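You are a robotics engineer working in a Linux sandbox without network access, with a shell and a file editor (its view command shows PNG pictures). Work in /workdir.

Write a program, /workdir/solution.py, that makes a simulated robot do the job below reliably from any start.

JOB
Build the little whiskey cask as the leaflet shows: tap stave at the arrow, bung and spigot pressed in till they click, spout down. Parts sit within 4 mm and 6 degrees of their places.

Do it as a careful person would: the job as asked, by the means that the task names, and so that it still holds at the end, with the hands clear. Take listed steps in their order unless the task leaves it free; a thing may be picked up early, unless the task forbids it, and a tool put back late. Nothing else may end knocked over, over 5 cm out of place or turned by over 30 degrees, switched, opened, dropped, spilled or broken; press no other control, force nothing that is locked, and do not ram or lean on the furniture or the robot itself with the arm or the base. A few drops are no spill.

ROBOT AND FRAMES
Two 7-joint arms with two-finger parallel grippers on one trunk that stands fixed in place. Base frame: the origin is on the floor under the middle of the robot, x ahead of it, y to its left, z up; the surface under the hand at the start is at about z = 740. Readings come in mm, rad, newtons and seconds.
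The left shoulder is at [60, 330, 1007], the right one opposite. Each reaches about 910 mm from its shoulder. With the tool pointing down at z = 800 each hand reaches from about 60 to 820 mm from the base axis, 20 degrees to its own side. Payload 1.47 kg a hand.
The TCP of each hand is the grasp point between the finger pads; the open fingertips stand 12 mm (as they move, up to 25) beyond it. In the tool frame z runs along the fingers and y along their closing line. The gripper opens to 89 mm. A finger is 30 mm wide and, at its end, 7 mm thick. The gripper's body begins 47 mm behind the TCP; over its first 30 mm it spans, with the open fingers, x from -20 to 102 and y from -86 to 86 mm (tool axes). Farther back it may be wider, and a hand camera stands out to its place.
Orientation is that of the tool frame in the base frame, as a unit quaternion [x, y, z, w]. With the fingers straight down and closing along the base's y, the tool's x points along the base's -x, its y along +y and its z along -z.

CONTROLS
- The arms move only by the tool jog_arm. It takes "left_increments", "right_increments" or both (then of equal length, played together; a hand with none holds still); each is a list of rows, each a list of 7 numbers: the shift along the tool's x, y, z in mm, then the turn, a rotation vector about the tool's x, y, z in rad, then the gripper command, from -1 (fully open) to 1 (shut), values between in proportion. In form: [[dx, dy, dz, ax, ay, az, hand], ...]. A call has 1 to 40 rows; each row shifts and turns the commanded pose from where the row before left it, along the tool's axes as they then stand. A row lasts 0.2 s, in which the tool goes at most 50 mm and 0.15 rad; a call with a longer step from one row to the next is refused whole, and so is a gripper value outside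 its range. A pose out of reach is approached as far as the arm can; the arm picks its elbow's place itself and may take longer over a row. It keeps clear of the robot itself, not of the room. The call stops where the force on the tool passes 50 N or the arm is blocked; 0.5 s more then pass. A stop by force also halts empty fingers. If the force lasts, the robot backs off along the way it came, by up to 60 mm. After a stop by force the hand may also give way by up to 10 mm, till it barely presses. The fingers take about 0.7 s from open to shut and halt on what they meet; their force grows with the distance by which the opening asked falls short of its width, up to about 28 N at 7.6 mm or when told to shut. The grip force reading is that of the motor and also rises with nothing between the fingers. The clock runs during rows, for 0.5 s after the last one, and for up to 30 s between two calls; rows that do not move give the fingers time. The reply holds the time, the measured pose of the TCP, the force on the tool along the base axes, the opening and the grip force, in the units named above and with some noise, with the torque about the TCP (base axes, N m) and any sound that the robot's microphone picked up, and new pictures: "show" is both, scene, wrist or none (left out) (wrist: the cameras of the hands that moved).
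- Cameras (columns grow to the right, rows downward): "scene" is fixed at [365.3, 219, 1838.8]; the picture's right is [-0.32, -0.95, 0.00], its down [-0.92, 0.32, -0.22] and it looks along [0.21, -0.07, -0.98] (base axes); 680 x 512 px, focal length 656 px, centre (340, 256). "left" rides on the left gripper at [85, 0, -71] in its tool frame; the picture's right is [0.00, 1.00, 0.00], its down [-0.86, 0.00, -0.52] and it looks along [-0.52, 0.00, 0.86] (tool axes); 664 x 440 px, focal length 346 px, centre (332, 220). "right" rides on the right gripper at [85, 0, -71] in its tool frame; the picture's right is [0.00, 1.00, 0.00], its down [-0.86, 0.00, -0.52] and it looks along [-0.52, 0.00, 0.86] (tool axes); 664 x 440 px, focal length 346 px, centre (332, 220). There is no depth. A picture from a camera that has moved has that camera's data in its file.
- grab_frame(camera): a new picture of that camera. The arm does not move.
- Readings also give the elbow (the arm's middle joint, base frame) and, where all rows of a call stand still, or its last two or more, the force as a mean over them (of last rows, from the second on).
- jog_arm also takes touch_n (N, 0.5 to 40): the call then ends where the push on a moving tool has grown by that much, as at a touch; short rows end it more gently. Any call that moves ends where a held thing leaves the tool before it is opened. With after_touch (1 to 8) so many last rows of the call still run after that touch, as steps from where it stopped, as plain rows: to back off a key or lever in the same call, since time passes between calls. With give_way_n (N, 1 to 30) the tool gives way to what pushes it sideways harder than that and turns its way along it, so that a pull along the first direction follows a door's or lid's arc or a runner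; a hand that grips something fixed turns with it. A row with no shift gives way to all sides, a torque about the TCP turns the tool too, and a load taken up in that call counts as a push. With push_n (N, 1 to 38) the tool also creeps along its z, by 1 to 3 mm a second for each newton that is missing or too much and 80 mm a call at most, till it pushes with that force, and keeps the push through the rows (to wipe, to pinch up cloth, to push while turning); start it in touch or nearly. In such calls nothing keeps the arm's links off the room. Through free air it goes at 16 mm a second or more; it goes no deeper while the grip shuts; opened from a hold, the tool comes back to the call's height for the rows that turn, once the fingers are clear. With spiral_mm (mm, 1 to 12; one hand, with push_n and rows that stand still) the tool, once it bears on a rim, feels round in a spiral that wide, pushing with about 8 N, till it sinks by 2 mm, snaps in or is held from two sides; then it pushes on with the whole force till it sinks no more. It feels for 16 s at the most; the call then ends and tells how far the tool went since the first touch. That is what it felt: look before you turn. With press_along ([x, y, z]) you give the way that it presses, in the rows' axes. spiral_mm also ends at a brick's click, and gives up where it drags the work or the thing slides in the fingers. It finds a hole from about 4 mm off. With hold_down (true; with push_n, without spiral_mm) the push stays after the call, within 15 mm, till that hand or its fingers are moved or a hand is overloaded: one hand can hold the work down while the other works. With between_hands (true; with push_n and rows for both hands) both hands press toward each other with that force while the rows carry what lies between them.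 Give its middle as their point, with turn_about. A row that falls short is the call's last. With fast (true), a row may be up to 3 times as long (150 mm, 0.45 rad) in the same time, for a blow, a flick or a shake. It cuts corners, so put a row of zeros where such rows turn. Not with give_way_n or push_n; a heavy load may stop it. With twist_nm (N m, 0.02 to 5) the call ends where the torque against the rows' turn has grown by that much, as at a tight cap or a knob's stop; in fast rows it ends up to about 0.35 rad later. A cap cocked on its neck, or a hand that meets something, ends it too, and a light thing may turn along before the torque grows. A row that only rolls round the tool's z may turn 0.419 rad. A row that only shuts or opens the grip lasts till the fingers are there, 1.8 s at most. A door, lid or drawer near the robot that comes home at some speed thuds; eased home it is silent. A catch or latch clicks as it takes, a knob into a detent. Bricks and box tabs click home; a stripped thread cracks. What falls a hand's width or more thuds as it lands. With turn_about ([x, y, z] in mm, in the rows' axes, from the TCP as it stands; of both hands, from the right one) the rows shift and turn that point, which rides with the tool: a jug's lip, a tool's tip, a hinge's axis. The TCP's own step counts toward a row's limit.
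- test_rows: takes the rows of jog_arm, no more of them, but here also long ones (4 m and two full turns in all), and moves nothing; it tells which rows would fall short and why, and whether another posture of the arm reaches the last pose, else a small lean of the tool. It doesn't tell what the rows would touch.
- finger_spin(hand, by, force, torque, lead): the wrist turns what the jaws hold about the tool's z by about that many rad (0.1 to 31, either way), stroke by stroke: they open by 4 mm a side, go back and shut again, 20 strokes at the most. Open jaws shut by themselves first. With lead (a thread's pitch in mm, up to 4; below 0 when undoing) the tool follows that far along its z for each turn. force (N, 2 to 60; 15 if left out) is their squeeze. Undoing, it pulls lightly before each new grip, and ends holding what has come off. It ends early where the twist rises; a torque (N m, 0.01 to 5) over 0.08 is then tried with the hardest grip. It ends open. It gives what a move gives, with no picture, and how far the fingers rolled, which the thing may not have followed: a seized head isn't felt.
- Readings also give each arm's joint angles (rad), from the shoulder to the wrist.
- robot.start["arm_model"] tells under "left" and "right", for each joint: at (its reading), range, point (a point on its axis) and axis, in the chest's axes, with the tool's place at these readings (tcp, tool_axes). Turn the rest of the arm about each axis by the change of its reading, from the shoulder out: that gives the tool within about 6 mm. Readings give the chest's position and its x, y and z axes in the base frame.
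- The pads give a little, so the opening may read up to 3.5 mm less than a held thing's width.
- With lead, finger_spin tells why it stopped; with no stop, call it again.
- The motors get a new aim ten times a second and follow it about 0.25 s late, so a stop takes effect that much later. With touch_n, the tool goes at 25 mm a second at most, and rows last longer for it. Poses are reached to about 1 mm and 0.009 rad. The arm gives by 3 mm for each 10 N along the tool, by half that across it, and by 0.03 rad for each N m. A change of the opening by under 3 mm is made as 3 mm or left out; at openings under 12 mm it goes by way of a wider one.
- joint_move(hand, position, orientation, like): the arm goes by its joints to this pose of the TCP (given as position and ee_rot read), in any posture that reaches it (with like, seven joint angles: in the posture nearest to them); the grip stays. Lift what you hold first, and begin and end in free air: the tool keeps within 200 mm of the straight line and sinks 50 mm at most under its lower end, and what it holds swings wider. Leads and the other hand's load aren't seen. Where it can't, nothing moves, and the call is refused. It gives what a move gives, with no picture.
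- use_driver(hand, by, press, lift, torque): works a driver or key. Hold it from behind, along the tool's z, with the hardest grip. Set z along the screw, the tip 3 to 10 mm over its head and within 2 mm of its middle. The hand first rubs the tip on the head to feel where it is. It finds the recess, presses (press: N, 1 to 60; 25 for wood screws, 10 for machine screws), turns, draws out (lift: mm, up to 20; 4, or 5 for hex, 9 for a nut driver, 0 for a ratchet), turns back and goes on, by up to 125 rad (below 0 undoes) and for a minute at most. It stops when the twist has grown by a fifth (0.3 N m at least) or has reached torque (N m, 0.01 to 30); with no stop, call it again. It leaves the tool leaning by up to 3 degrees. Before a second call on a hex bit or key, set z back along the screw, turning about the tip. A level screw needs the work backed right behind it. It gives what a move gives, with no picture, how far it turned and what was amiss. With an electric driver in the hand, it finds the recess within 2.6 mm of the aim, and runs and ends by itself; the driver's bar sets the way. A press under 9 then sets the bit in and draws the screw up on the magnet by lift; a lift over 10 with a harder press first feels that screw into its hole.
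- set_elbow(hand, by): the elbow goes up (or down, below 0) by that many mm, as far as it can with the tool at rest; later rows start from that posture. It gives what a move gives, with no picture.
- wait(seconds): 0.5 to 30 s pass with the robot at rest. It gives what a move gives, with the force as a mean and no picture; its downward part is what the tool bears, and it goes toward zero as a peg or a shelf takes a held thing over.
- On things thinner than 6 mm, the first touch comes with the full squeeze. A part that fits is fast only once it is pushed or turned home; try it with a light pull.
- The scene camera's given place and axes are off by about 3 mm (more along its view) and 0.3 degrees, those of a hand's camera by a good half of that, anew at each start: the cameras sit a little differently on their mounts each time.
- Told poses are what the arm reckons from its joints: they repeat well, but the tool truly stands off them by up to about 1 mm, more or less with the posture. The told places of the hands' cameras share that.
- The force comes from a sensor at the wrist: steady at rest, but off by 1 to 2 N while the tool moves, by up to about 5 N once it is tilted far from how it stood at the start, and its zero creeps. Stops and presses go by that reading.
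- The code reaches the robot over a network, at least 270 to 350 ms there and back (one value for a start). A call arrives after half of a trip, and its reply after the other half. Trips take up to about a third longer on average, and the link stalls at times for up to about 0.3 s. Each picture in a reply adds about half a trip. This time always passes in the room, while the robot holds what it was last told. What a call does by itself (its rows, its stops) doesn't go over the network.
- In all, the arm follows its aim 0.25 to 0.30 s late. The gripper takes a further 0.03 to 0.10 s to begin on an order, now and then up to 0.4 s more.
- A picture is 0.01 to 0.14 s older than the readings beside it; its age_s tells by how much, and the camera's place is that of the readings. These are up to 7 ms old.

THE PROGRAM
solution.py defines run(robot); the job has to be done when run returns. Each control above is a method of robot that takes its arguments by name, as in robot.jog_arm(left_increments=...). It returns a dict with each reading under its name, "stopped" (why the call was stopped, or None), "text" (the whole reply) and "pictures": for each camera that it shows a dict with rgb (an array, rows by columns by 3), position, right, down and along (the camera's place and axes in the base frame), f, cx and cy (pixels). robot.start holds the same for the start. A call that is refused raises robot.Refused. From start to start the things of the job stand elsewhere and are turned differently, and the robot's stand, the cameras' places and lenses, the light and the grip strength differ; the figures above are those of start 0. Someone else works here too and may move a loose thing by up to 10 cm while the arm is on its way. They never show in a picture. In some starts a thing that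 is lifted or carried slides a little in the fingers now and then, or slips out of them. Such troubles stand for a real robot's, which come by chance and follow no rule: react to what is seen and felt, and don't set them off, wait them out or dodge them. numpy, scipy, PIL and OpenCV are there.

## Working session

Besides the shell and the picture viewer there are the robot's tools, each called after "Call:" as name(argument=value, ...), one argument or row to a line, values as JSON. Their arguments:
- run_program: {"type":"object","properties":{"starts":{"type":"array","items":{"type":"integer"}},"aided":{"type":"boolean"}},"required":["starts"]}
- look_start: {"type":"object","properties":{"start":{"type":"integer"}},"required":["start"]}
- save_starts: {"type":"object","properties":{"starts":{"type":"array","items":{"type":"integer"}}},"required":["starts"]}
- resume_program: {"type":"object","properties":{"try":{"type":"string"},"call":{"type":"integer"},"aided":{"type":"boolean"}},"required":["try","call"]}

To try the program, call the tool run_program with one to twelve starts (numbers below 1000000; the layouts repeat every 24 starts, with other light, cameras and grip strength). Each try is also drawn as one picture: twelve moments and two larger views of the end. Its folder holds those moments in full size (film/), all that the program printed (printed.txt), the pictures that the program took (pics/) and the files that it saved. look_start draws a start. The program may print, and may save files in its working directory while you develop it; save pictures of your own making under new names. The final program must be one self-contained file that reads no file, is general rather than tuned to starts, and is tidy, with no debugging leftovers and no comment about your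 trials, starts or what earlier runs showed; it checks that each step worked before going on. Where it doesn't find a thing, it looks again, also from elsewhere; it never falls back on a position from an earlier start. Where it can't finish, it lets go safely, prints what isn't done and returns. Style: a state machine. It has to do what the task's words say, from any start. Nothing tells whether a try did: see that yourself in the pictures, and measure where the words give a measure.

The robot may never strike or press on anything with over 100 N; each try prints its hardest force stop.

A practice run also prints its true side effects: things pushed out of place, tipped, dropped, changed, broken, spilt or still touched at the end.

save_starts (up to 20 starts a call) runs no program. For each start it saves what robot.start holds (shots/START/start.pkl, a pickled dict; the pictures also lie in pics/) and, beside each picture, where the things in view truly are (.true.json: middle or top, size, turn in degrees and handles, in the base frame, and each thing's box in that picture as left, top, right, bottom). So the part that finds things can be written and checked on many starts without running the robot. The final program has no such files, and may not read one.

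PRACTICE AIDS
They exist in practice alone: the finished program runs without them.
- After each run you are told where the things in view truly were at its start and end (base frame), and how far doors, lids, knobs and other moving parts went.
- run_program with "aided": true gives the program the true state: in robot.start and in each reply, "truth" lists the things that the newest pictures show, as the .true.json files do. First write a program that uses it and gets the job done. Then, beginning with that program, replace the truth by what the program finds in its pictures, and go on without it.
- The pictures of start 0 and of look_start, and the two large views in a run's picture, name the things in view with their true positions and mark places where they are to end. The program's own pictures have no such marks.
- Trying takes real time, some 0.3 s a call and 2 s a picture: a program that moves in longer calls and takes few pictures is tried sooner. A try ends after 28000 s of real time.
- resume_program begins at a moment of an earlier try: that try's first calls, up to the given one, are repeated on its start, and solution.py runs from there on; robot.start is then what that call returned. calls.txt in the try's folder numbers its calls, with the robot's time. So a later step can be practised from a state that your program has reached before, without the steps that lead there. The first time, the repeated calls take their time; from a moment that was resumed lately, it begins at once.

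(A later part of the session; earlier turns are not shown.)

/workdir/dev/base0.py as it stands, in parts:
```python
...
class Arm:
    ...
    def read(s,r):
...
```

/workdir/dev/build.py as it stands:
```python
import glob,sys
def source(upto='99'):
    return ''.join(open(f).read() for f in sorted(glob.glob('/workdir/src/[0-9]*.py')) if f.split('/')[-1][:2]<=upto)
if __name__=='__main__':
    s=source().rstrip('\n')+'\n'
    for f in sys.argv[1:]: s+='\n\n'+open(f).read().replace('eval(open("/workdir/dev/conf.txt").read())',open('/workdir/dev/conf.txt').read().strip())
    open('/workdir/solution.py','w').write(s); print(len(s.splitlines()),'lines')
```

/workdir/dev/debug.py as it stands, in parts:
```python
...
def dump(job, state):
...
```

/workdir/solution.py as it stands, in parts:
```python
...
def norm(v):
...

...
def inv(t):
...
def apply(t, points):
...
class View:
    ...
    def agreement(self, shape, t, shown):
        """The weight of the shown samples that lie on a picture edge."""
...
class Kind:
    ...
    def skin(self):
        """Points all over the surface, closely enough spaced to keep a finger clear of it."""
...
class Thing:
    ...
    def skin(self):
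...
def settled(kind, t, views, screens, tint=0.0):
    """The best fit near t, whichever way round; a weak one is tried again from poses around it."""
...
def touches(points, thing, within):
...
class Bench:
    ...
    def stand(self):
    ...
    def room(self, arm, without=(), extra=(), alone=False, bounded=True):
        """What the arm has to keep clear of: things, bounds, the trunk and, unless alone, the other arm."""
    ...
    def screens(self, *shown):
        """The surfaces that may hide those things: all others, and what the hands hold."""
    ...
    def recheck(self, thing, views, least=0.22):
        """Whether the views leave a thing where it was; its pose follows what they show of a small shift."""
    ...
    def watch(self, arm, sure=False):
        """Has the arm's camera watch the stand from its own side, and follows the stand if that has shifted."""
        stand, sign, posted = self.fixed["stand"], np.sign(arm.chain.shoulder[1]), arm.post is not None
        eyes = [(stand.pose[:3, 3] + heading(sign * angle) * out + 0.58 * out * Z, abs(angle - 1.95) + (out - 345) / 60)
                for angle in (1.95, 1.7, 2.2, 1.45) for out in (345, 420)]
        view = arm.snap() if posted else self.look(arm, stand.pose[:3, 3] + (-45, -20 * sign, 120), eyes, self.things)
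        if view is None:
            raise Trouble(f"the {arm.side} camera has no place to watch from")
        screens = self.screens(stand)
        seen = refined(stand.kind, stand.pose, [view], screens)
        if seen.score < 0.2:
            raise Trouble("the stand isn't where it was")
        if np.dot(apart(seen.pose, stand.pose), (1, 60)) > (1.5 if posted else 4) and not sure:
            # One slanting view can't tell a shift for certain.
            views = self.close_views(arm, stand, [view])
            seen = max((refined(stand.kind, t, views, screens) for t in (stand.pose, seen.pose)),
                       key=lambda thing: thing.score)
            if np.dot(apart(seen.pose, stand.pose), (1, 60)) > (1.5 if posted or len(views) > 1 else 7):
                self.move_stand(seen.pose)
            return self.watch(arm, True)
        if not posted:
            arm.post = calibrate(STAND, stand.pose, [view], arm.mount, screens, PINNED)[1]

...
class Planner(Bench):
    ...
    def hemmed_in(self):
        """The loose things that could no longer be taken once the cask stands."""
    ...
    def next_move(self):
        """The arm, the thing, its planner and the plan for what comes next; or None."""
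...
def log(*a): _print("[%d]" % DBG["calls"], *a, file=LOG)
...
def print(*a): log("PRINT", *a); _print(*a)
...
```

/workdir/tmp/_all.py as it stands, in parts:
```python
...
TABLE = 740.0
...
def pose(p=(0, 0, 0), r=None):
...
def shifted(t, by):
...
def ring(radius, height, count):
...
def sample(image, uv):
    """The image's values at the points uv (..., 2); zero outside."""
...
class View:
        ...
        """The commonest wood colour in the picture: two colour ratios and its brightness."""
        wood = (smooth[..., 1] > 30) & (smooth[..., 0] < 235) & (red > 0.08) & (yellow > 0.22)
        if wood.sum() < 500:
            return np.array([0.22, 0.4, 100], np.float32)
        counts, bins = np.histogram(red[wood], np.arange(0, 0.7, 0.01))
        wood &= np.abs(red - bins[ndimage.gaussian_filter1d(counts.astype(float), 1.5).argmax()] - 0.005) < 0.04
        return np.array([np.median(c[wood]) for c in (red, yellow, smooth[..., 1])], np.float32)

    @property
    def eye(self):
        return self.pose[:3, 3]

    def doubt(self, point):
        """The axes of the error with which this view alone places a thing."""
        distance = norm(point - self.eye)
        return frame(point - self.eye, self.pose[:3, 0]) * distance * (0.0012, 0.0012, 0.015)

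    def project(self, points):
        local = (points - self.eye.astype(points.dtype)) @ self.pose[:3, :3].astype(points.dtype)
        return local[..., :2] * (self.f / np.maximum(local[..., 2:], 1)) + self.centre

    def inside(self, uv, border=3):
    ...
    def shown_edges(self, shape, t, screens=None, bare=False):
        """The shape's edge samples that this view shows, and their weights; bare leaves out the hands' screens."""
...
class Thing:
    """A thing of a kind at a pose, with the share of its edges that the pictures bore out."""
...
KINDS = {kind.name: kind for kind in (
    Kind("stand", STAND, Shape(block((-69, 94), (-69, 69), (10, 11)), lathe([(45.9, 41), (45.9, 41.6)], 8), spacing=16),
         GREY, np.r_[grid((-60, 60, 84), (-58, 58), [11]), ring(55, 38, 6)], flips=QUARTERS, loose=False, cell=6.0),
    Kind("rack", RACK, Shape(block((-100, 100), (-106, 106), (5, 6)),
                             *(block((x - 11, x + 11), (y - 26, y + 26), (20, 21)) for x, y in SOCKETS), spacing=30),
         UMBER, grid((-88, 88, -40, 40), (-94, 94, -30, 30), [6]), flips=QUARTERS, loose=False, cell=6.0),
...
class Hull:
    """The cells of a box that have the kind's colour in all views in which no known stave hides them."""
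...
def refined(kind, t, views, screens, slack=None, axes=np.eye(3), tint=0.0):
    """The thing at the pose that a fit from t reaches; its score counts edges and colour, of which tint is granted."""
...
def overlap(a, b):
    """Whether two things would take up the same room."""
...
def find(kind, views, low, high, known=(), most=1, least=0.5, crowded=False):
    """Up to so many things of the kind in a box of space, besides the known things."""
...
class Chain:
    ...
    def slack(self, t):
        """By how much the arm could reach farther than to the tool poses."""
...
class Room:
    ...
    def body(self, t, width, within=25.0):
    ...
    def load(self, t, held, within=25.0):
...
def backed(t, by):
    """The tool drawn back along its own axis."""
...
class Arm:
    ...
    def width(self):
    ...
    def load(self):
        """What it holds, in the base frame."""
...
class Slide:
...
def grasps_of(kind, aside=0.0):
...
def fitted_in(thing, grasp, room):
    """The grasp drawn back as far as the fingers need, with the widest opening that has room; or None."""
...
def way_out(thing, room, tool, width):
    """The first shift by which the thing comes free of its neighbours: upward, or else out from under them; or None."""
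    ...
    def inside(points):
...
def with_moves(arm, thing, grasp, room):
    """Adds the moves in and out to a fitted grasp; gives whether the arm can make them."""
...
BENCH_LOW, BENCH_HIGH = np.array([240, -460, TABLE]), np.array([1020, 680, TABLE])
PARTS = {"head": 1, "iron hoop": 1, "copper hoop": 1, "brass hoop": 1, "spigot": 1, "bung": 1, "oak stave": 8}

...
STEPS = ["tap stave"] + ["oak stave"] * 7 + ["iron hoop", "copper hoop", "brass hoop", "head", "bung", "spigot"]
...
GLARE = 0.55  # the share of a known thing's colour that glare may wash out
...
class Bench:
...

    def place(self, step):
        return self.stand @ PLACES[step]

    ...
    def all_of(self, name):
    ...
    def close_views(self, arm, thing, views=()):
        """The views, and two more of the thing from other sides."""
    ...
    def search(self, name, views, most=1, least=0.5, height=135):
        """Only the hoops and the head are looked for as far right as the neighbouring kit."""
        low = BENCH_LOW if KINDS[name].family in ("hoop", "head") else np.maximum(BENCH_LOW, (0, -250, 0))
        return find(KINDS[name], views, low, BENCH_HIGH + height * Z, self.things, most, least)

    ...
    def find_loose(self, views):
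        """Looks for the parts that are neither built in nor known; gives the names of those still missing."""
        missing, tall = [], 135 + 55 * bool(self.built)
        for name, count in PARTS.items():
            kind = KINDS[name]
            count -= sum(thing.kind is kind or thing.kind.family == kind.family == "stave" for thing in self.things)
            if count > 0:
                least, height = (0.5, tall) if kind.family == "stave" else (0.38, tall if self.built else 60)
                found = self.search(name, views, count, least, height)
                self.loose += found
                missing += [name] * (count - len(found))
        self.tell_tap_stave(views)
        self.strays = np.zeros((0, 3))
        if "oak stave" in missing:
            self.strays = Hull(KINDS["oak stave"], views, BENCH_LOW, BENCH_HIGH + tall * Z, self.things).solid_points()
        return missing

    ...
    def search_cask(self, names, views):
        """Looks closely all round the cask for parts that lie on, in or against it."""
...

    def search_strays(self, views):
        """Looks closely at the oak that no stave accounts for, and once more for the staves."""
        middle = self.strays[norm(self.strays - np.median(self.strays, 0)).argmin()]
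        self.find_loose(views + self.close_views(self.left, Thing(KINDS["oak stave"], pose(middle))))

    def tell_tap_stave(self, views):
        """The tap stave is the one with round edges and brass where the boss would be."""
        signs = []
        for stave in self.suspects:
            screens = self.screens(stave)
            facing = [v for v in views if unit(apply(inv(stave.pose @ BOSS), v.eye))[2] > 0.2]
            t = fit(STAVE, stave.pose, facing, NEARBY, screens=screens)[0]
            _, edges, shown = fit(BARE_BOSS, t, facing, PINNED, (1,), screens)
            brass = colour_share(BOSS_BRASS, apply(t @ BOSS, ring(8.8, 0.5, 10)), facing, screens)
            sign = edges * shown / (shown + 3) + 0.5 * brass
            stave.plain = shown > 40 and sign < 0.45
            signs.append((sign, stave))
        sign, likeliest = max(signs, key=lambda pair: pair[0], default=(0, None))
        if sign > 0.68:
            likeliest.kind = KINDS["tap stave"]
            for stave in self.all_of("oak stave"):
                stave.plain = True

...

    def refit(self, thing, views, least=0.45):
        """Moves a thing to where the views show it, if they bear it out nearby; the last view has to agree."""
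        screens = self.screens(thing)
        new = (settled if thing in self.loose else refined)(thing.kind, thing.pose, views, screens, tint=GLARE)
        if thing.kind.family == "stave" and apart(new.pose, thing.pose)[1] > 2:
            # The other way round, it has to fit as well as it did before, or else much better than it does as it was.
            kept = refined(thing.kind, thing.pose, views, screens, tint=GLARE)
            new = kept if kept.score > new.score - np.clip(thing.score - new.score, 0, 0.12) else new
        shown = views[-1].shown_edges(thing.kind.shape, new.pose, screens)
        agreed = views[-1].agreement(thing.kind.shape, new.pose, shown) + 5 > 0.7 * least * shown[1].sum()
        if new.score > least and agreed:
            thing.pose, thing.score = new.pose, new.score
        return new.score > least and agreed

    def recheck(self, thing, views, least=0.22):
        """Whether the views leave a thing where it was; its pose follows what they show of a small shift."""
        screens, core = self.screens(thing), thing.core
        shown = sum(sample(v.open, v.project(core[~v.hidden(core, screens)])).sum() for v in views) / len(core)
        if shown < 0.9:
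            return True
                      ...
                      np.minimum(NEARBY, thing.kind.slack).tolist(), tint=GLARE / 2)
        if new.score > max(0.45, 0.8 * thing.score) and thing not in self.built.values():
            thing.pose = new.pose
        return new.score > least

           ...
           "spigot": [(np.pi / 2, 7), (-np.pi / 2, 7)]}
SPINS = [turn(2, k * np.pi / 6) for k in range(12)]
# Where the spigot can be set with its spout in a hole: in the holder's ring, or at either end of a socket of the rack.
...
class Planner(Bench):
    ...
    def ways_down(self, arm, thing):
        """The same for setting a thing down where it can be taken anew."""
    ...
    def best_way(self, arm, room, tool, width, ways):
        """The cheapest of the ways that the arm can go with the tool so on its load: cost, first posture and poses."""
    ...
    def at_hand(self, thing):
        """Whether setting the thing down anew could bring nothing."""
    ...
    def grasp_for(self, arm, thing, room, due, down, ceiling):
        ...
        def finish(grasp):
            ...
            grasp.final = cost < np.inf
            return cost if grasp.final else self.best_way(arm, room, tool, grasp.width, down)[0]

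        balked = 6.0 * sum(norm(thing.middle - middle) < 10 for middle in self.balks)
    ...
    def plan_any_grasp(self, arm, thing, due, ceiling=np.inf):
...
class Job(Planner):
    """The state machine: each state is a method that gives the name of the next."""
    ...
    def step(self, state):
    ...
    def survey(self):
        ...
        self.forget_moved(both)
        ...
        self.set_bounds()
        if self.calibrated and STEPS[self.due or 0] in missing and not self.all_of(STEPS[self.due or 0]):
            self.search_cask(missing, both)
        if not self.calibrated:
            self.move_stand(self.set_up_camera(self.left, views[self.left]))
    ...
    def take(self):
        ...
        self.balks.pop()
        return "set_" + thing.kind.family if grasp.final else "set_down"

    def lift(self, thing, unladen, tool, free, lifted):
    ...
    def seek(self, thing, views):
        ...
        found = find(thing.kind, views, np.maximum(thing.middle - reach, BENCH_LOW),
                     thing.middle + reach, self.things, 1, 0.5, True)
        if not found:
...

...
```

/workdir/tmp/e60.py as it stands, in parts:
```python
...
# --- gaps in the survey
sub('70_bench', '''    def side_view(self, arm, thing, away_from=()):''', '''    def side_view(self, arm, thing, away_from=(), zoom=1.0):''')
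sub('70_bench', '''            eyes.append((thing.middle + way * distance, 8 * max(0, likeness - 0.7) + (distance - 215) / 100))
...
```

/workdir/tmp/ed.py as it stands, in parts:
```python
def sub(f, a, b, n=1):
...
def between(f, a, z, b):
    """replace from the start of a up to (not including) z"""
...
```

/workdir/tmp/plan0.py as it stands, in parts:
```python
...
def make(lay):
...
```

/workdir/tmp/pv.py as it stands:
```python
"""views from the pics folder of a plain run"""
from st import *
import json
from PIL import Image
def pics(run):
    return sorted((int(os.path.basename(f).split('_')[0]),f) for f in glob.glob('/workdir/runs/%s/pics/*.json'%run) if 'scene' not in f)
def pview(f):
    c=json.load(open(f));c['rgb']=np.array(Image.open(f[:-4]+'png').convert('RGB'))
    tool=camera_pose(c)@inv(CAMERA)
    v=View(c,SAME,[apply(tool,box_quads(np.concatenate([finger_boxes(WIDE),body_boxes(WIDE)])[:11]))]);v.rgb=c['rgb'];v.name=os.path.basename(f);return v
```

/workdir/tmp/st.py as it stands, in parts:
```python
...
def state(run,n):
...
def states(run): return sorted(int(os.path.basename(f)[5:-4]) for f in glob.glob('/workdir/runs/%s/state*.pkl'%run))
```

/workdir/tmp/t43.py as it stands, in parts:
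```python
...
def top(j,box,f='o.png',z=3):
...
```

View /workdir/tmp/o.png

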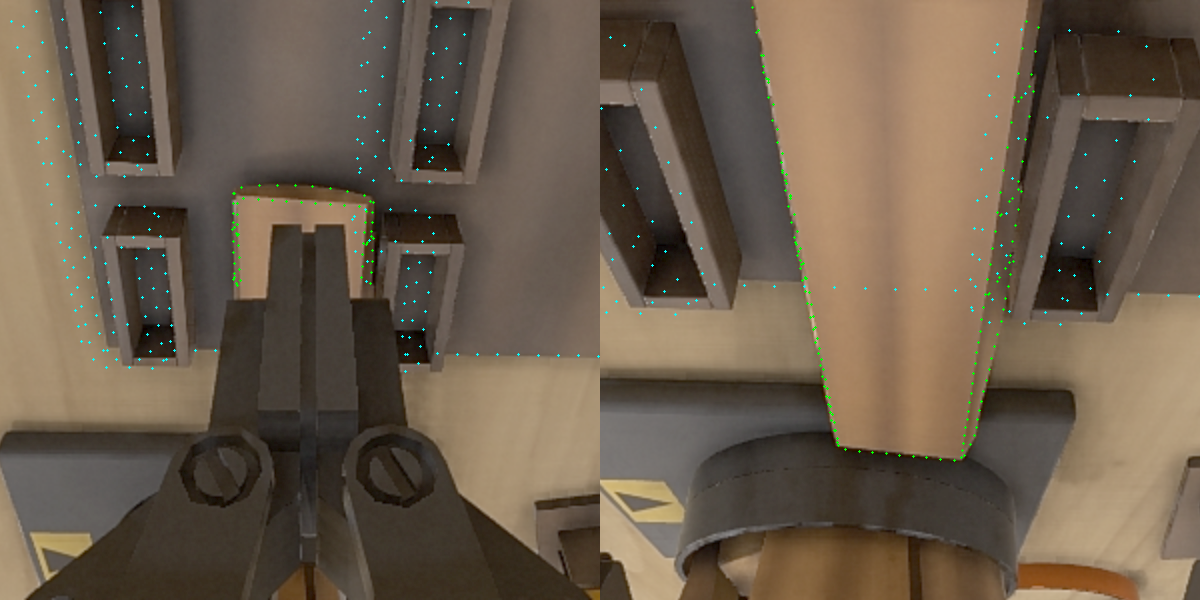

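```bash
cd /workdir/tmp; cat > e61.py <<'E'
from ed import *
# --- follow things that were nudged
sub('70_bench', '''        if new.score > max(0.45, 0.8 * thing.score) and thing not in self.built.values():
            thing.pose = new.pose
''', '''        if thing not in self.built.values():
            sure = max(0.45, 0.8 * thing.score)
            for by in np.r_[[np.zeros(3)], ring(8, 0, 6)] if new.score < sure - 0.05 else ():
                moved = refined(thing.kind, shifted(thing.pose, by), views, screens, tint=GLARE / 2)
                new = moved if moved.score > max(sure, new.score + 0.03) else new
            thing.pose = new.pose if new.score > sure else thing.pose
''')
# --- thresholds that go by the cameras' sharpness
sub('70_bench', '''    def place(self, step):''', '''    @property
    def clarity(self):
        """How well a stave that is there matches the pictures, with these cameras and in this light."""
        return np.median([0.65] + [thing.score for thing in self.things if thing.kind.family == "stave"])

    def place(self, step):''')
sub('70_bench', '''                least, height = (0.5, tall) if kind.family == "stave" else (0.38, tall if self.built else 60)
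                found = self.search(name, views, count, least, height)
''', '''                least = 0.77 * self.clarity if kind.family == "stave" else 0.38
                found = self.search(name, views, count, least, tall if self.built or kind.family == "stave" else 60)
''')
sub('70_bench', '''        low = BENCH_LOW if KINDS[name].family in ("hoop", "head") else np.maximum(BENCH_LOW, (0, -250, 0))
''', '''        low = BENCH_LOW if KINDS[name].family in ("hoop", "head") else KIT_LOW
''')
sub('70_bench', '''Hull(KINDS["oak stave"], views, BENCH_LOW, BENCH_HIGH''', '''Hull(KINDS["oak stave"], views, KIT_LOW, BENCH_HIGH''')
sub('70_bench', '''PARTS = {''', '''KIT_LOW = np.array([240, -250, TABLE])  # short of the neighbouring kit
PARTS = {''')
between('70_bench', '''    def search_strays(self, views):''', '''    def tell_tap_stave''', '''    def search_strays(self, views):
        """Looks closely at the biggest lump of oak that no stave accounts for; less proof of a stave is asked there."""
        kind, some = KINDS["oak stave"], self.strays[::10]
        middle = some[cKDTree(some).query_ball_point(some, 40, return_length=True).argmax()]
        views = views + self.close_views(self.left, Thing(kind, pose(middle)))
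        if "oak stave" in self.find_loose(views):
            self.loose += find(kind, views, np.maximum(middle - 110, KIT_LOW), middle + 110,
                               self.things, 1, 0.62 * self.clarity)
            self.find_loose(views)

''')
# --- what lies in the cask's way
sub('80_job', '''        if self.calibrated and STEPS[self.due or 0] in missing and not self.all_of(STEPS[self.due or 0]):
            self.search_cask(missing, both)
''', '''        if self.calibrated and self.due is not None and (missing and not self.wanted or self.obstructed):
            self.search_cask(set(missing) | ({"oak stave"} if self.obstructed else set()), both)
''')
E
grep -n "obstructed\|met something on its way\|doesn't go in\|doesn't go over" ../src/*.py | cut -c1-150
```

```text
../src/80_job.py:226:            raise Trouble(f"the {arm.held.kind.name} doesn't go in")
../src/80_job.py:291:            raise Trouble("the stave met something on its way down")
../src/80_job.py:325:            raise Trouble("the hoop doesn't go over the staves")
```

```bash
cd /workdir/tmp; python3 - <<'E'
s=open('e61.py').read()
i=s.index("# --- what lies in the cask's way")
s=s[:i]+'''# --- what lies in the cask's way
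sub('80_job', """        if self.calibrated and STEPS[self.due or 0] in missing and not self.all_of(STEPS[self.due or 0]):
            self.search_cask(missing, both)
""", """        # After repeated trouble, a stave may have been seen where there is none, and the true one lie at the cask.
        sought = missing + ["oak stave"] * bool(self.troubles > 1 and self.all_of("stave"))
        if self.calibrated and sought:
            self.search_cask(sought, both)
""")
sub('70_bench', """                               self.things, 1, 0.45, True)
""", """                               self.things, 1, 0.7 * self.clarity, True)
""")
sub('75_plan', """    def candidates(self):""", \'\'\'    def intruders(self):
        """The loose things that lie in the stand's ring, or lean over it."""
        def intrudes(points):
            return (norm(points[:, :2]) < np.where(points[:, 2] > 43, 75, 55)).any()

        return [thing for thing in self.loose if intrudes(apply(inv(self.stand), thing.dots))]

    def candidates(self):\'\'\')
sub('75_plan', """        rounds = [(self.plan_grasp, self.hemmed_in() if not self.built else []),
""", """        rounds = [(self.plan_grasp, self.hemmed_in() if not self.built else []),
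                  (self.plan_any_grasp if self.troubles > 2 else self.plan_grasp, self.intruders()),
""")
sub('60_grasp', """    touched = np.reshape([other.middle for other in room.things
                          if other.kind.loose and touches(thing.skin[::2], other, 4).any()], (-1, 3))
""", """    touched = np.vstack([other.middle for other in room.things
                         if other.kind.loose and touches(thing.skin[::2], other, 4).any()]
                        + [room.points[touches(room.points, thing, 7)]])
""")
'''
open('e61.py','w').write(s)
E
cp -r ../src src_032; python3 e61.py; cd ..; python3 dev/build.py; awk 'length>120' solution.py; cd tmp; cat > t45.py <<'E'
from pv import *
np.set_printoptions(precision=2, suppress=True, linewidth=200)
S=lambda ts:[(t.middle.round().tolist(),round(float(t.score),2),round(np.degrees(t.tilt))) for t in ts]
# rack
run='032_start492'
for a,b in ((774,778),(783,806),(1006,1009)):
    j,_=state(run,833);r=j.fixed['rack'];t0=time.time();print('rack',j.recheck(r,views(run,a,b)),r.pose[:3,3],round(time.time()-t0,1))
# far stave
run='032_start498';j,_=state(run,57);print(j.clarity,j.find_loose(views(run,1,23)),S(j.all_of('stave')),len(j.strays))
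# phantom
run='032_start494';j,_=state(run,419);V=views(run,395,419);j.loose=[t for t in j.loose if t.score>.51 or t.kind.family!='stave']
print(j.clarity,j.find_loose(V),S(j.all_of('stave')),len(j.strays));print('intr',S(j.intruders()))
m=j.stand[:3,3]+70*Z
if not j.intruders():
    f=find(KINDS['oak stave'],V+views(run,458,462),m-(135,135,70),m+135,j.things,1,.3,True);print(S(f));j.loose+=f;j.strays=j.strays[:0];print('intr',S(j.intruders()))
mv=j.next_move();print(mv and (mv[0].side,S([mv[1]]),mv[3].cost))
E
SEE=1 timeout 500 python3 t45.py
```

```text
2972 lines
rack True [660.51 283.67 740.  ] 0.2
rack True [659.7  284.09 740.  ] 1.0
rack True [651.16 285.06 740.  ] 0.1
0.5959469590760819 ['oak stave'] [([838.0, 532.0, 749.0], 0.56, 90), ([736.0, 284.0, 809.0], 0.58, 0), ([651.0, 425.0, 808.0], 0.61, 1), ([489.0, 368.0, 749.0], 0.62, 90), ([770.0, 354.0, 769.0], 0.58, 90), ([852.0, 433.0, 761.0], 0.61, 94), ([514.0, 283.0, 749.0], 0.56, 88)] 1849
0.6847930029900395 [] [([692.0, 329.0, 755.0], 0.76, 90), ([796.0, 397.0, 749.0], 0.69, 90), ([672.0, 221.0, 769.0], 0.68, 90), ([401.0, 259.0, 803.0], 0.7, 0), ([663.0, 20.0, 793.0], 0.63, 149)] 0
intr [([663.0, 20.0, 793.0], 0.63, 149)]
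('left', [([401.0, 259.0, 803.0], 0.7, 0)], np.float64(1.9474814402393485))
```

```bash
cd /workdir/tmp; cat > t46.py <<'E'
from t43 import *
S=lambda ts:[(t.middle.round().tolist(),round(float(t.score),2),round(np.degrees(t.tilt))) for t in ts]
run='032_start498';j,_=state(run,57);V=views(run,1,23);j.find_loose(V);C=views(run,547,551);j.close_views=lambda *a:C;j.search_strays(V);print(S(j.all_of('stave')[-1:]),j.all_of('stave')[-1].pose[:3,2],len(j.strays))
j,_=state(run,57);j.find_loose(V);j.close_views=lambda *a:[];j.search_strays(V);print(S(j.all_of('stave')[-1:]),len(j.strays))
run='032_start494';j,_=state(run,419);V=views(run,395,419);j.loose=[t for t in j.loose if t.score>.51 or t.kind.family!='stave'];j.find_loose(V)
th=j.intruders()[0];print(th.pose);pickle.dump(th.pose,open('intr.pkl','wb'))
for arm in (j.left,j.right):
    g=j.plan_any_grasp(arm,th,True);print(arm.side,g and g.cost)
    room=j.room(arm,[th],alone=True);G=grasps_of(th.kind);tools=th.pose@np.array([g.pose for g in G]);ok=(tools[:,2,2]<-.25)&(arm.chain.slack(tools@pose(-3*Z))>0);out=[]
    for k in np.flatnonzero(ok):
        if room.body(backed(tools[k],12),G[k].width+5,5)>0:
            g=fitted_in(th,G[k],room)
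            if g:
                tool=th.pose@g.pose;gap=min(room.body(backed(tool,by),g.opening) for by in (0,35,70));out.append((round(g.cost,1),round(gap),way_out(th,room,tool,g.width) is not None,with_moves(arm,th,g,room),g.width.round(),g.pose[2,3].round()))
    print(ok.sum(),[tuple(map(float,o)) for o in sorted(out)[:10]])
ims=[]
for v in V:
    if v.inside(v.project(th.middle),60) and sample(v.open,v.project(th.middle)[None])[0]:
        im=cv2.resize(v.rgb[...,::-1],None,fx=2,fy=2);im=(255*(im/255.)**.6).astype(np.uint8)
        k,w=v.shown_edges(th.kind.shape,th.pose)
        for p in (v.project(apply(th.pose,th.kind.shape.points[k]))+.5)*2-.5: cv2.circle(im,tuple(np.round(p).astype(int).tolist()),1,(0,255,0),-1)
        u=np.clip(v.project(th.middle)*2-200,0,v.size*2-400).astype(int);ims.append(im[u[1]:u[1]+400,u[0]:u[0]+400])
cv2.imwrite('o.png',np.hstack(ims[:3]))
E
SEE=1 timeout 500 python3 t46.py
```

```text
[([924.0, 454.0, 750.0], 0.51, 91)] [ 0.99 -0.11 -0.02] 0
[([921.0, 454.0, 754.0], 0.49, 86)] 0
[[ -0.35  -0.8    0.49 663.13]
 [ -0.94   0.29  -0.18  20.42]
 [ -0.    -0.52  -0.85 793.33]
 [  0.     0.     0.     1.  ]]
left None
60 [(3.8, 2.0, 1.0, 1.0, 14.0, -54.0), (3.8, 2.0, 1.0, 1.0, 14.0, -54.0)]
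right None
52 []
```

View /workdir/tmp/o.png

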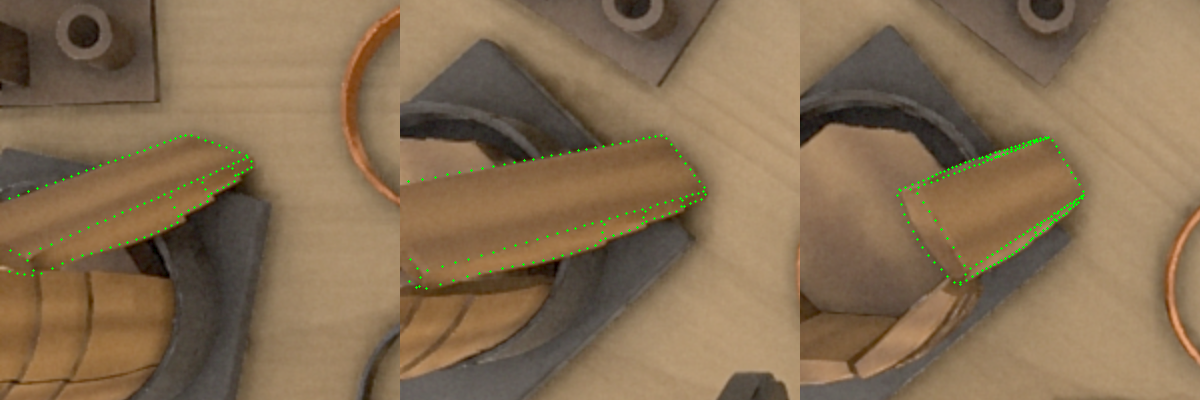

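```bash
cd /workdir/tmp; cat > e62.py <<'E'
from ed import *
sub('75_plan', '''(self.plan_any_grasp if self.troubles > 2 else self.plan_grasp, self.intruders())''', '''(self.plan_any_grasp, self.intruders())''')
sub('75_plan', '''            return cost if grasp.final else self.best_way(arm, room, tool, grasp.width, down)[0]
''', '''            if not grasp.final and down:
                cost = min(self.best_way(arm, room, tool, grasp.width, down)[0], ANYHOW)
            return cost
''')
sub('75_plan', '''SPINS = [''', '''ANYHOW = 60.0  # the cost of a hold from which a thing can only be lowered as it hangs
SPINS = [''')
sub('80_job', '''        return "set_" + thing.kind.family if grasp.final else "set_down"
''', '''        return "set_" + thing.kind.family if grasp.final else "set_down" if grasp.cost < ANYHOW else "unload"
''')
E
python3 e62.py; cat > t47.py <<'E'
from st import *
S=lambda ts:[(t.kind.name,t.middle.round().tolist(),round(np.degrees(t.tilt))) for t in ts]
for lay in range(24):
    j=make(lay)
    if j.intruders(): print(lay,S(j.intruders()))
j,_=state('032_start494',419);j.loose=[t for t in j.loose if t.score>.51 or t.kind.family!='stave']+[Thing(KINDS['oak stave'],pickle.load(open('intr.pkl','rb')),.63)]
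Job.survey=lambda s:'done'
st='choose'
while st!='done':
    j.left.robot.state=st;print(st,j.action.cost,j.left.tool[:3,3].round());st=j.step(st)
E
timeout 300 python3 t47.py
```

```text
3 [('oak stave', [630.0, 150.0, 771.0], 69)]
11 [('iron hoop', [573.0, 156.0, 761.0], 15)]
choose 0 [ 405.  458. 1014.]
approach 66.61905274402096 [ 405.  458. 1014.]
take 66.41722591641832 [640. 108. 882.]
unload 66.41722591641832 [644.  46. 956.]
lower 66.41722591641832 [420. 380. 919.]
survey 66.41722591641832 [420. 380. 817.]
```

```bash
cd /workdir; python3 dev/build.py; awk 'length>120' solution.py; cd tmp; (timeout 550 python3 dry.py 0 14 3 11 18 > o1.txt 2>&1 &); cat > t48.py <<'E'
from st import *
np.set_printoptions(precision=2, suppress=True, linewidth=200)
import re
run='032_start498';j,_=state(run,407);th=min(j.loose,key=lambda t:norm(t.middle-(421,282,748)));V=views(run,408,413);sc=j.screens(th)
n=settled(th.kind,th.pose,V,sc,tint=GLARE);print(len(V),n.score,n.middle,[(v.agreement(th.kind.shape,n.pose,s).round(),s[1].sum().round()) for v in V for s in [v.shown_edges(th.kind.shape,n.pose,sc)]])
for r in sorted(glob.glob('/workdir/runs/0[23][2789]_start*/log.txt')):
    L=open(r).read();sc=[float(x) for x in re.findall(r'refit (?:oak|tap) stave True (0\.\d\d)',L)]
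    if len(sc)>8: print(r.split('/')[3][4:].replace('start',''),'%.2f %.2f'%(np.median(sc),min(sc)),L.count("isn't where it was"),end=' | ')
E
sleep 5; SEE=1 timeout 300 python3 t48.py
```

```text
2975 lines
2 0.4284236661033609 [420.1  283.9  748.82] [(np.float64(34.0), np.float64(126.0)), (np.float64(51.0), np.float64(102.0))]
315 0.71 0.63 3 | 316 0.72 0.59 0 | 318 0.69 0.51 0 | 319 0.68 0.55 0 | 320 0.69 0.56 0 | 322 0.70 0.48 0 | 437 0.70 0.59 1 | 438 0.68 0.54 0 | 439 0.70 0.57 0 | 440 0.66 0.53 0 | 442 0.70 0.56 0 | 443 0.70 0.59 1 | 444 0.72 0.60 0 | 445 0.69 0.61 0 | 446 0.67 0.57 0 | 447 0.69 0.61 0 | 450 0.71 0.59 0 | 455 0.69 0.55 0 | 456 0.67 0.56 0 | 457 0.71 0.57 0 | 458 0.70 0.59 0 | 459 0.68 0.61 0 | 462 0.68 0.60 0 | 463 0.71 0.46 1 | 464 0.67 0.57 0 | 468 0.72 0.60 0 | 460 0.70 0.60 0 | 465 0.63 0.56 0 | 472 0.64 0.53 0 | 473 0.66 0.56 0 | 475 0.70 0.50 0 | 476 0.67 0.57 0 | 484 0.66 0.58 0 | 485 0.69 0.53 0 | 492 0.71 0.62 0 | 493 0.72 0.59 0 | 494 0.67 0.59 0 | 495 0.68 0.54 0 | 496 0.67 0.52 0 | 497 0.73 0.64 0 | 498 0.62 0.46 1 | 499 0.72 0.60 0 | 
```

View /workdir/runs/032_start498/d413_refit.jpg

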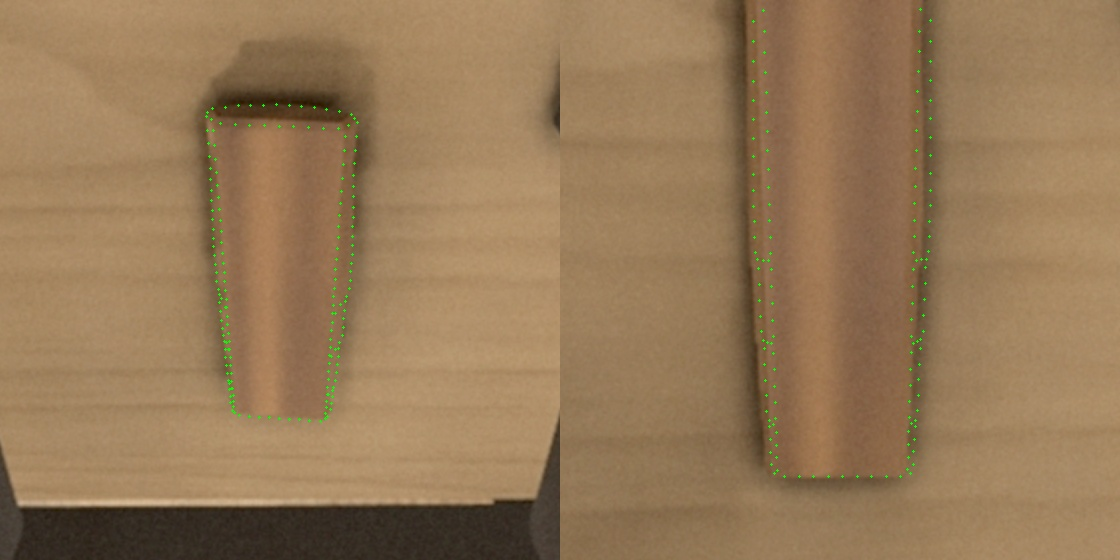

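```bash
cd /workdir/tmp; cat > e63.py <<'E'
from ed import *
sub('70_bench', '''    def refit(self, thing, views, least=0.45):''', '''    def refit(self, thing, views, least=None):''')
sub('70_bench', '''        screens = self.screens(thing)
        new = (settled if''', '''        screens, least = self.screens(thing), least or min(0.45, 0.66 * self.clarity)
        new = (settled if''')
sub('80_job', '''self.things, 1, 0.5, True)''', '''self.things, 1, 0.75 * self.clarity, True)''')
sub('70_bench', '''            sure = max(0.45, 0.8 * thing.score)
''', '''            sure, kin = max(0.45, 0.8 * thing.score), [other for other in self.things if other.kind is thing.kind]
''')
sub('70_bench', '''                new = moved if moved.score > max(sure, new.score + 0.03) else new
''', '''                alone = not any(overlap(moved, other) for other in kin if other is not thing)
                new = moved if alone and moved.score > max(sure, new.score + 0.03) else new
''')
E
python3 e63.py; sleep 240; cut -c1-260 o1.txt; cat > t49.py <<'E'
from pv import *
"""false finds round the cask when nothing lies there"""
P=pics('030_start484');V=[pview(f) for n,f in P[-19:-2]]
j,_=state('032_start484',[n for n in states('032_start484') if len(pickle.load(open('/workdir/runs/032_start484/state%04d.pkl'%n,'rb'))[6])==7][0])
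j.loose=[t for t in j.loose if t.kind.family not in('stave','bung')]
for k in range(3):
    V=[pview(f) for n,f in P[-19*(k+1):-19*k-2]];m=j.stand[:3,3]+70*Z
    for name in ('oak stave','bung'):
        f=find(KINDS[name],V,m-(135,135,70),m+135,j.things,1,.25,True);print(name,round(j.clarity,2),[(t.middle.round().tolist(),round(float(t.score),2)) for t in f])
E
SEE=1 timeout 300 python3 t49.py
```

```text
 3 ~4.6 !1.7 !1.5 !1.9 ~4.1 !2.0 ~4.3 !2.0 ~5.4 !1.9 ~12.2 ~5.3 !1.5 D0.2 ~4.4 !1.6 - Rho!1.8 Rho!1.5 Rhe!2.3 bu~7.0 bu!3.1 push sp~4.1 sp!2.6 82s 428 calls
11 ~4.5 !1.8 !1.5 !1.7 !2.2 ~4.2 !1.7 ~5.2 !1.5 ~7.3 !1.5 ~11.5 !1.8 [choose: no iron hoop can be taken [([573.0, 156.0, 761.0], 15)]] Rho!2.0 Rho!1.4 Rhe!2.5 bu!4.7 push sp!2.7 57s 353 calls
18 !1.8 !1.9 ~5.6 !1.5 ~5.7 !1.7 ~8.2 ~4.4 !1.7 ~15.8 ~4.5 !1.5 D2.1 ~8.9 ~4.8 !1.5 - Rho!1.3 Rho!3.4 Rho!1.4 Rhe!2.2 bu!5.0 push sp!2.9 66s 419 calls
oak stave 0.62 []
bung 0.62 [([707.0, 26.0, 752.0], 0.59)]
oak stave 0.62 []
bung 0.62 [([707.0, 26.0, 752.0], 0.54)]
oak stave 0.62 []
bung 0.62 [([707.0, 26.0, 752.0], 0.52)]
```

```bash
cd /workdir; ls -d runs/*_start* | awk -F_start '$2%24==11' | tr '\n' ' '; for r in $(ls -d runs/*_start* | awk -F_start '$2%24==11' | tail -4); do echo; echo $r; [ -f $r/log.txt ] && grep "TAKE.*iron\|\]    iron hoop" $r/log.txt | cut -c1-120 | sed -n '1p;$p'; head -3 $r/printed.txt; done; cat > tmp/t50.py <<'E'
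from t43 import *
j=make(11);th=j.all_of('iron hoop')[0];print([t.kind.name for t in j.hemmed_in()],th.pose[:3,3],j.stand[:3,3])
def why(j,th):
  for arm in (j.left,j.right):
    g=j.plan_any_grasp(arm,th,False);print(arm.side,g and g.cost,j.at_hand(th),len(j.ways_down(arm,th)))
    room=j.room(arm,[th],alone=True);G=grasps_of(th.kind);tools=th.pose@np.array([g.pose for g in G]);ok=(tools[:,2,2]<-.25)&(arm.chain.slack(tools@pose(-3*Z))>0);out=[]
    for k in np.flatnonzero(ok):
        if room.body(backed(tools[k],12),G[k].width+5,5)>0:
            g=fitted_in(th,G[k],room)
            if g:
                tool=th.pose@g.pose;gap=min(room.body(backed(tool,by),g.opening) for by in (0,35,70));out.append((round(g.cost,1),round(gap),way_out(th,room,tool,g.width) is not None,with_moves(arm,th,g,room)))
    print(ok.sum(),len(out),[tuple(map(float,o)) for o in sorted(out)[:5]])
why(j,th);cv2.imwrite('o.png',top(j,((450,800),(-50,400)),z=2))
E
cd tmp; timeout 200 python3 t50.py
```

```text
runs/008_start107 runs/014_start227 runs/022_start323 runs/023_start347 runs/027_start443 runs/030_start491 
runs/022_start323

runs/023_start347
[24]    iron hoop 0.61 [579.   1. 746.] tilt 0
[937]    iron hoop 0.69 [569. 155. 840.] tilt 0
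set_down: the oak stave slipped out of the left hand
set_down: the oak stave can't be made out in the hand
unload: the oak stave slipped out of the left hand

runs/027_start443
[23]    iron hoop 0.66 [580.  -0. 747.] tilt 1
[527] TAKE right iron hoop [579.   0. 746.] tilt 0 cost 1.4 final 1 width 3.9 open 19.9 at [41.3 41.3 27.3] way [ 0.  0.
approach: the oak stave isn't where it was
take: the oak stave slipped out of the left hand
The cask is built.

runs/030_start491
set_down: the stand has moved
take: the oak stave isn't between the fingers as it should be
The cask is built.
['iron hoop'] [574.25 154.51 754.59] [570.64 154.98 740.  ]
left None False 60
160 0 []
right None False 60
78 0 []
```

View /workdir/tmp/o.png

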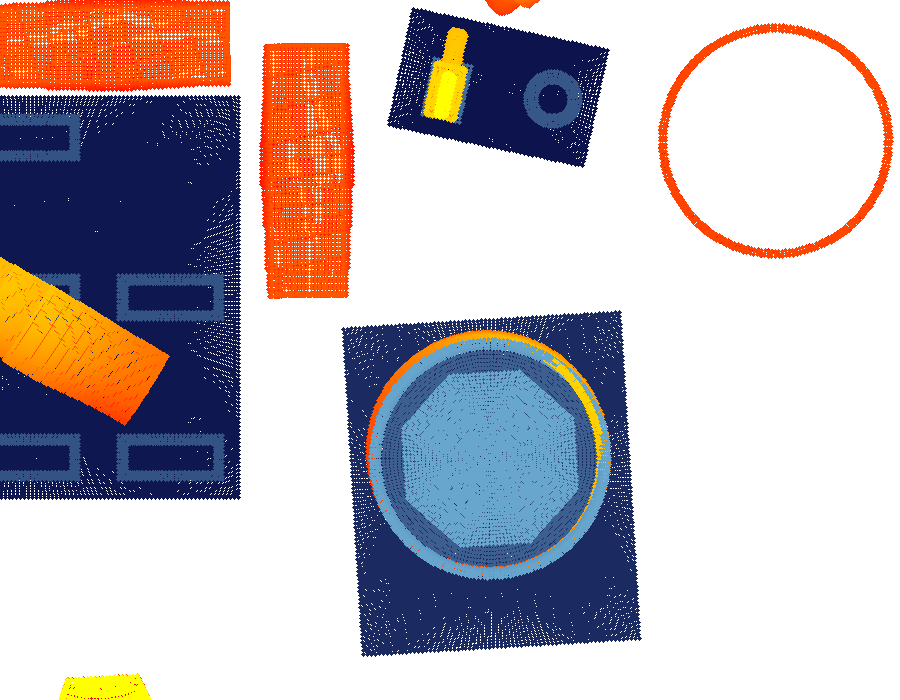

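```bash
cd /workdir && cat dev/conf.txt && echo "dict()" > dev/conf.txt && python3 dev/build.py && wc -l solution.py && awk 'length>120' solution.py | wc -l && python3 -c "import ast;ast.parse(open('solution.py').read())" && ls tries 2>/dev/null | tail -5; ls
```

```text
dict(exp=True)
2976 lines
2976 solution.py
0
dev
pics
runs
shots
solution.py
src
src_v1
start0
tmp
```

```bash
cd /workdir && grep -n -i -E "trial|start [0-9]|run [0-9]|debug|todo|xxx|hack|layout|truth|open\(|pickle|earlier" solution.py | head -20; wc -l src/*.py; sed -n 1,90p solution.py
```

```text
   112 src/00_head.py
   118 src/10_shapes.py
   256 src/20_view.py
   363 src/30_find.py
   235 src/40_arm.py
   320 src/50_move.py
   444 src/60_grasp.py
   418 src/70_bench.py
   237 src/75_plan.py
   473 src/80_job.py
  2976 total
"""Builds the little whiskey cask: staves, hoops, head, bung and spigot, in the leaflet's order.

The hands' cameras survey the bench, and models of the things are fitted to the pictures. Then, part by part:

    choose -> approach -> take -> set_stave, set_hoop, set_head, set_bung or set_spigot -> (push_home) -> choose

A part that can't go in as it lies is first slid nearer (slide) or stood up (set_down). Every state checks its work;
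a Trouble leads by way of recover to another try or a new survey. The job ends with inspect, or with give_up.

Lengths are in mm, angles in rad, poses are 4 x 4 matrices in the robot's base frame.
"""
import functools
import heapq
import itertools

import cv2
import numpy as np
from scipy import ndimage
from scipy.linalg import block_diag
from scipy.spatial import cKDTree
from scipy.spatial.transform import Rotation

TABLE = 740.0
X, Y, Z = np.eye(3)
SAME = np.eye(4)


# ---------------------------------------------------------------- geometry

def unit(v):
    v = np.asarray(v, float)
    return v / (np.linalg.norm(v, axis=-1, keepdims=True) + 1e-12)


def norm(v):
    return np.linalg.norm(v, axis=-1)


def rad(degrees):
    return np.radians(degrees)


def about(axis, angle):
    """Rotation matrices about the x (0), y (1) or z (2) axis."""
    angle = np.asarray(angle, float)
    m = np.zeros(angle.shape + (3, 3))
    i, j = (axis + 1) % 3, (axis + 2) % 3
    m[..., axis, axis] = 1
    m[..., i, i] = m[..., j, j] = np.cos(angle)
    m[..., j, i] = np.sin(angle)
    m[..., i, j] = -np.sin(angle)
    return m


def pose(p=(0, 0, 0), r=None):
    t = np.eye(4)
    t[:3, 3] = p
    if r is not None:
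        t[:3, :3] = r
    return t


def turn(axis, angle):
    return pose(r=about(axis, angle))


def frame(z, x):
    """The rotation with this z axis, and its x axis as near to x as can be."""
    z = unit(z)
    x = unit(x - z * np.sum(x * z, axis=-1, keepdims=True))
    return np.stack([x, np.cross(z, x), z], axis=-1)


def inv(t):
    return pose(-t[:3, :3].T @ t[:3, 3], t[:3, :3].T)


def apply(t, points):
    return np.asarray(points, float) @ t[:3, :3].T + t[:3, 3]


def shifted(t, by):
    return pose(t[:3, 3] + by, t[:3, :3])


def nudged(t, step):
    """The pose shifted by step[:3] and turned about its own origin by step[3:], in base axes."""
    return pose(t[:3, 3] + step[:3], Rotation.from_rotvec(step[3:]).as_matrix() @ t[:3, :3])
```

```bash
cd /workdir && cat tmp/e63.py | head -80; diff -r tmp/src_032 src | wc -l
```

```text
from ed import *
sub('70_bench', '''    def refit(self, thing, views, least=0.45):''', '''    def refit(self, thing, views, least=None):''')
sub('70_bench', '''        screens = self.screens(thing)
        new = (settled if''', '''        screens, least = self.screens(thing), least or min(0.45, 0.66 * self.clarity)
        new = (settled if''')
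sub('80_job', '''self.things, 1, 0.5, True)''', '''self.things, 1, 0.75 * self.clarity, True)''')
sub('70_bench', '''            sure = max(0.45, 0.8 * thing.score)
''', '''            sure, kin = max(0.45, 0.8 * thing.score), [other for other in self.things if other.kind is thing.kind]
''')
sub('70_bench', '''                new = moved if moved.score > max(sure, new.score + 0.03) else new
''', '''                alone = not any(overlap(moved, other) for other in kin if other is not thing)
                new = moved if alone and moved.score > max(sure, new.score + 0.03) else new
''')
103
```

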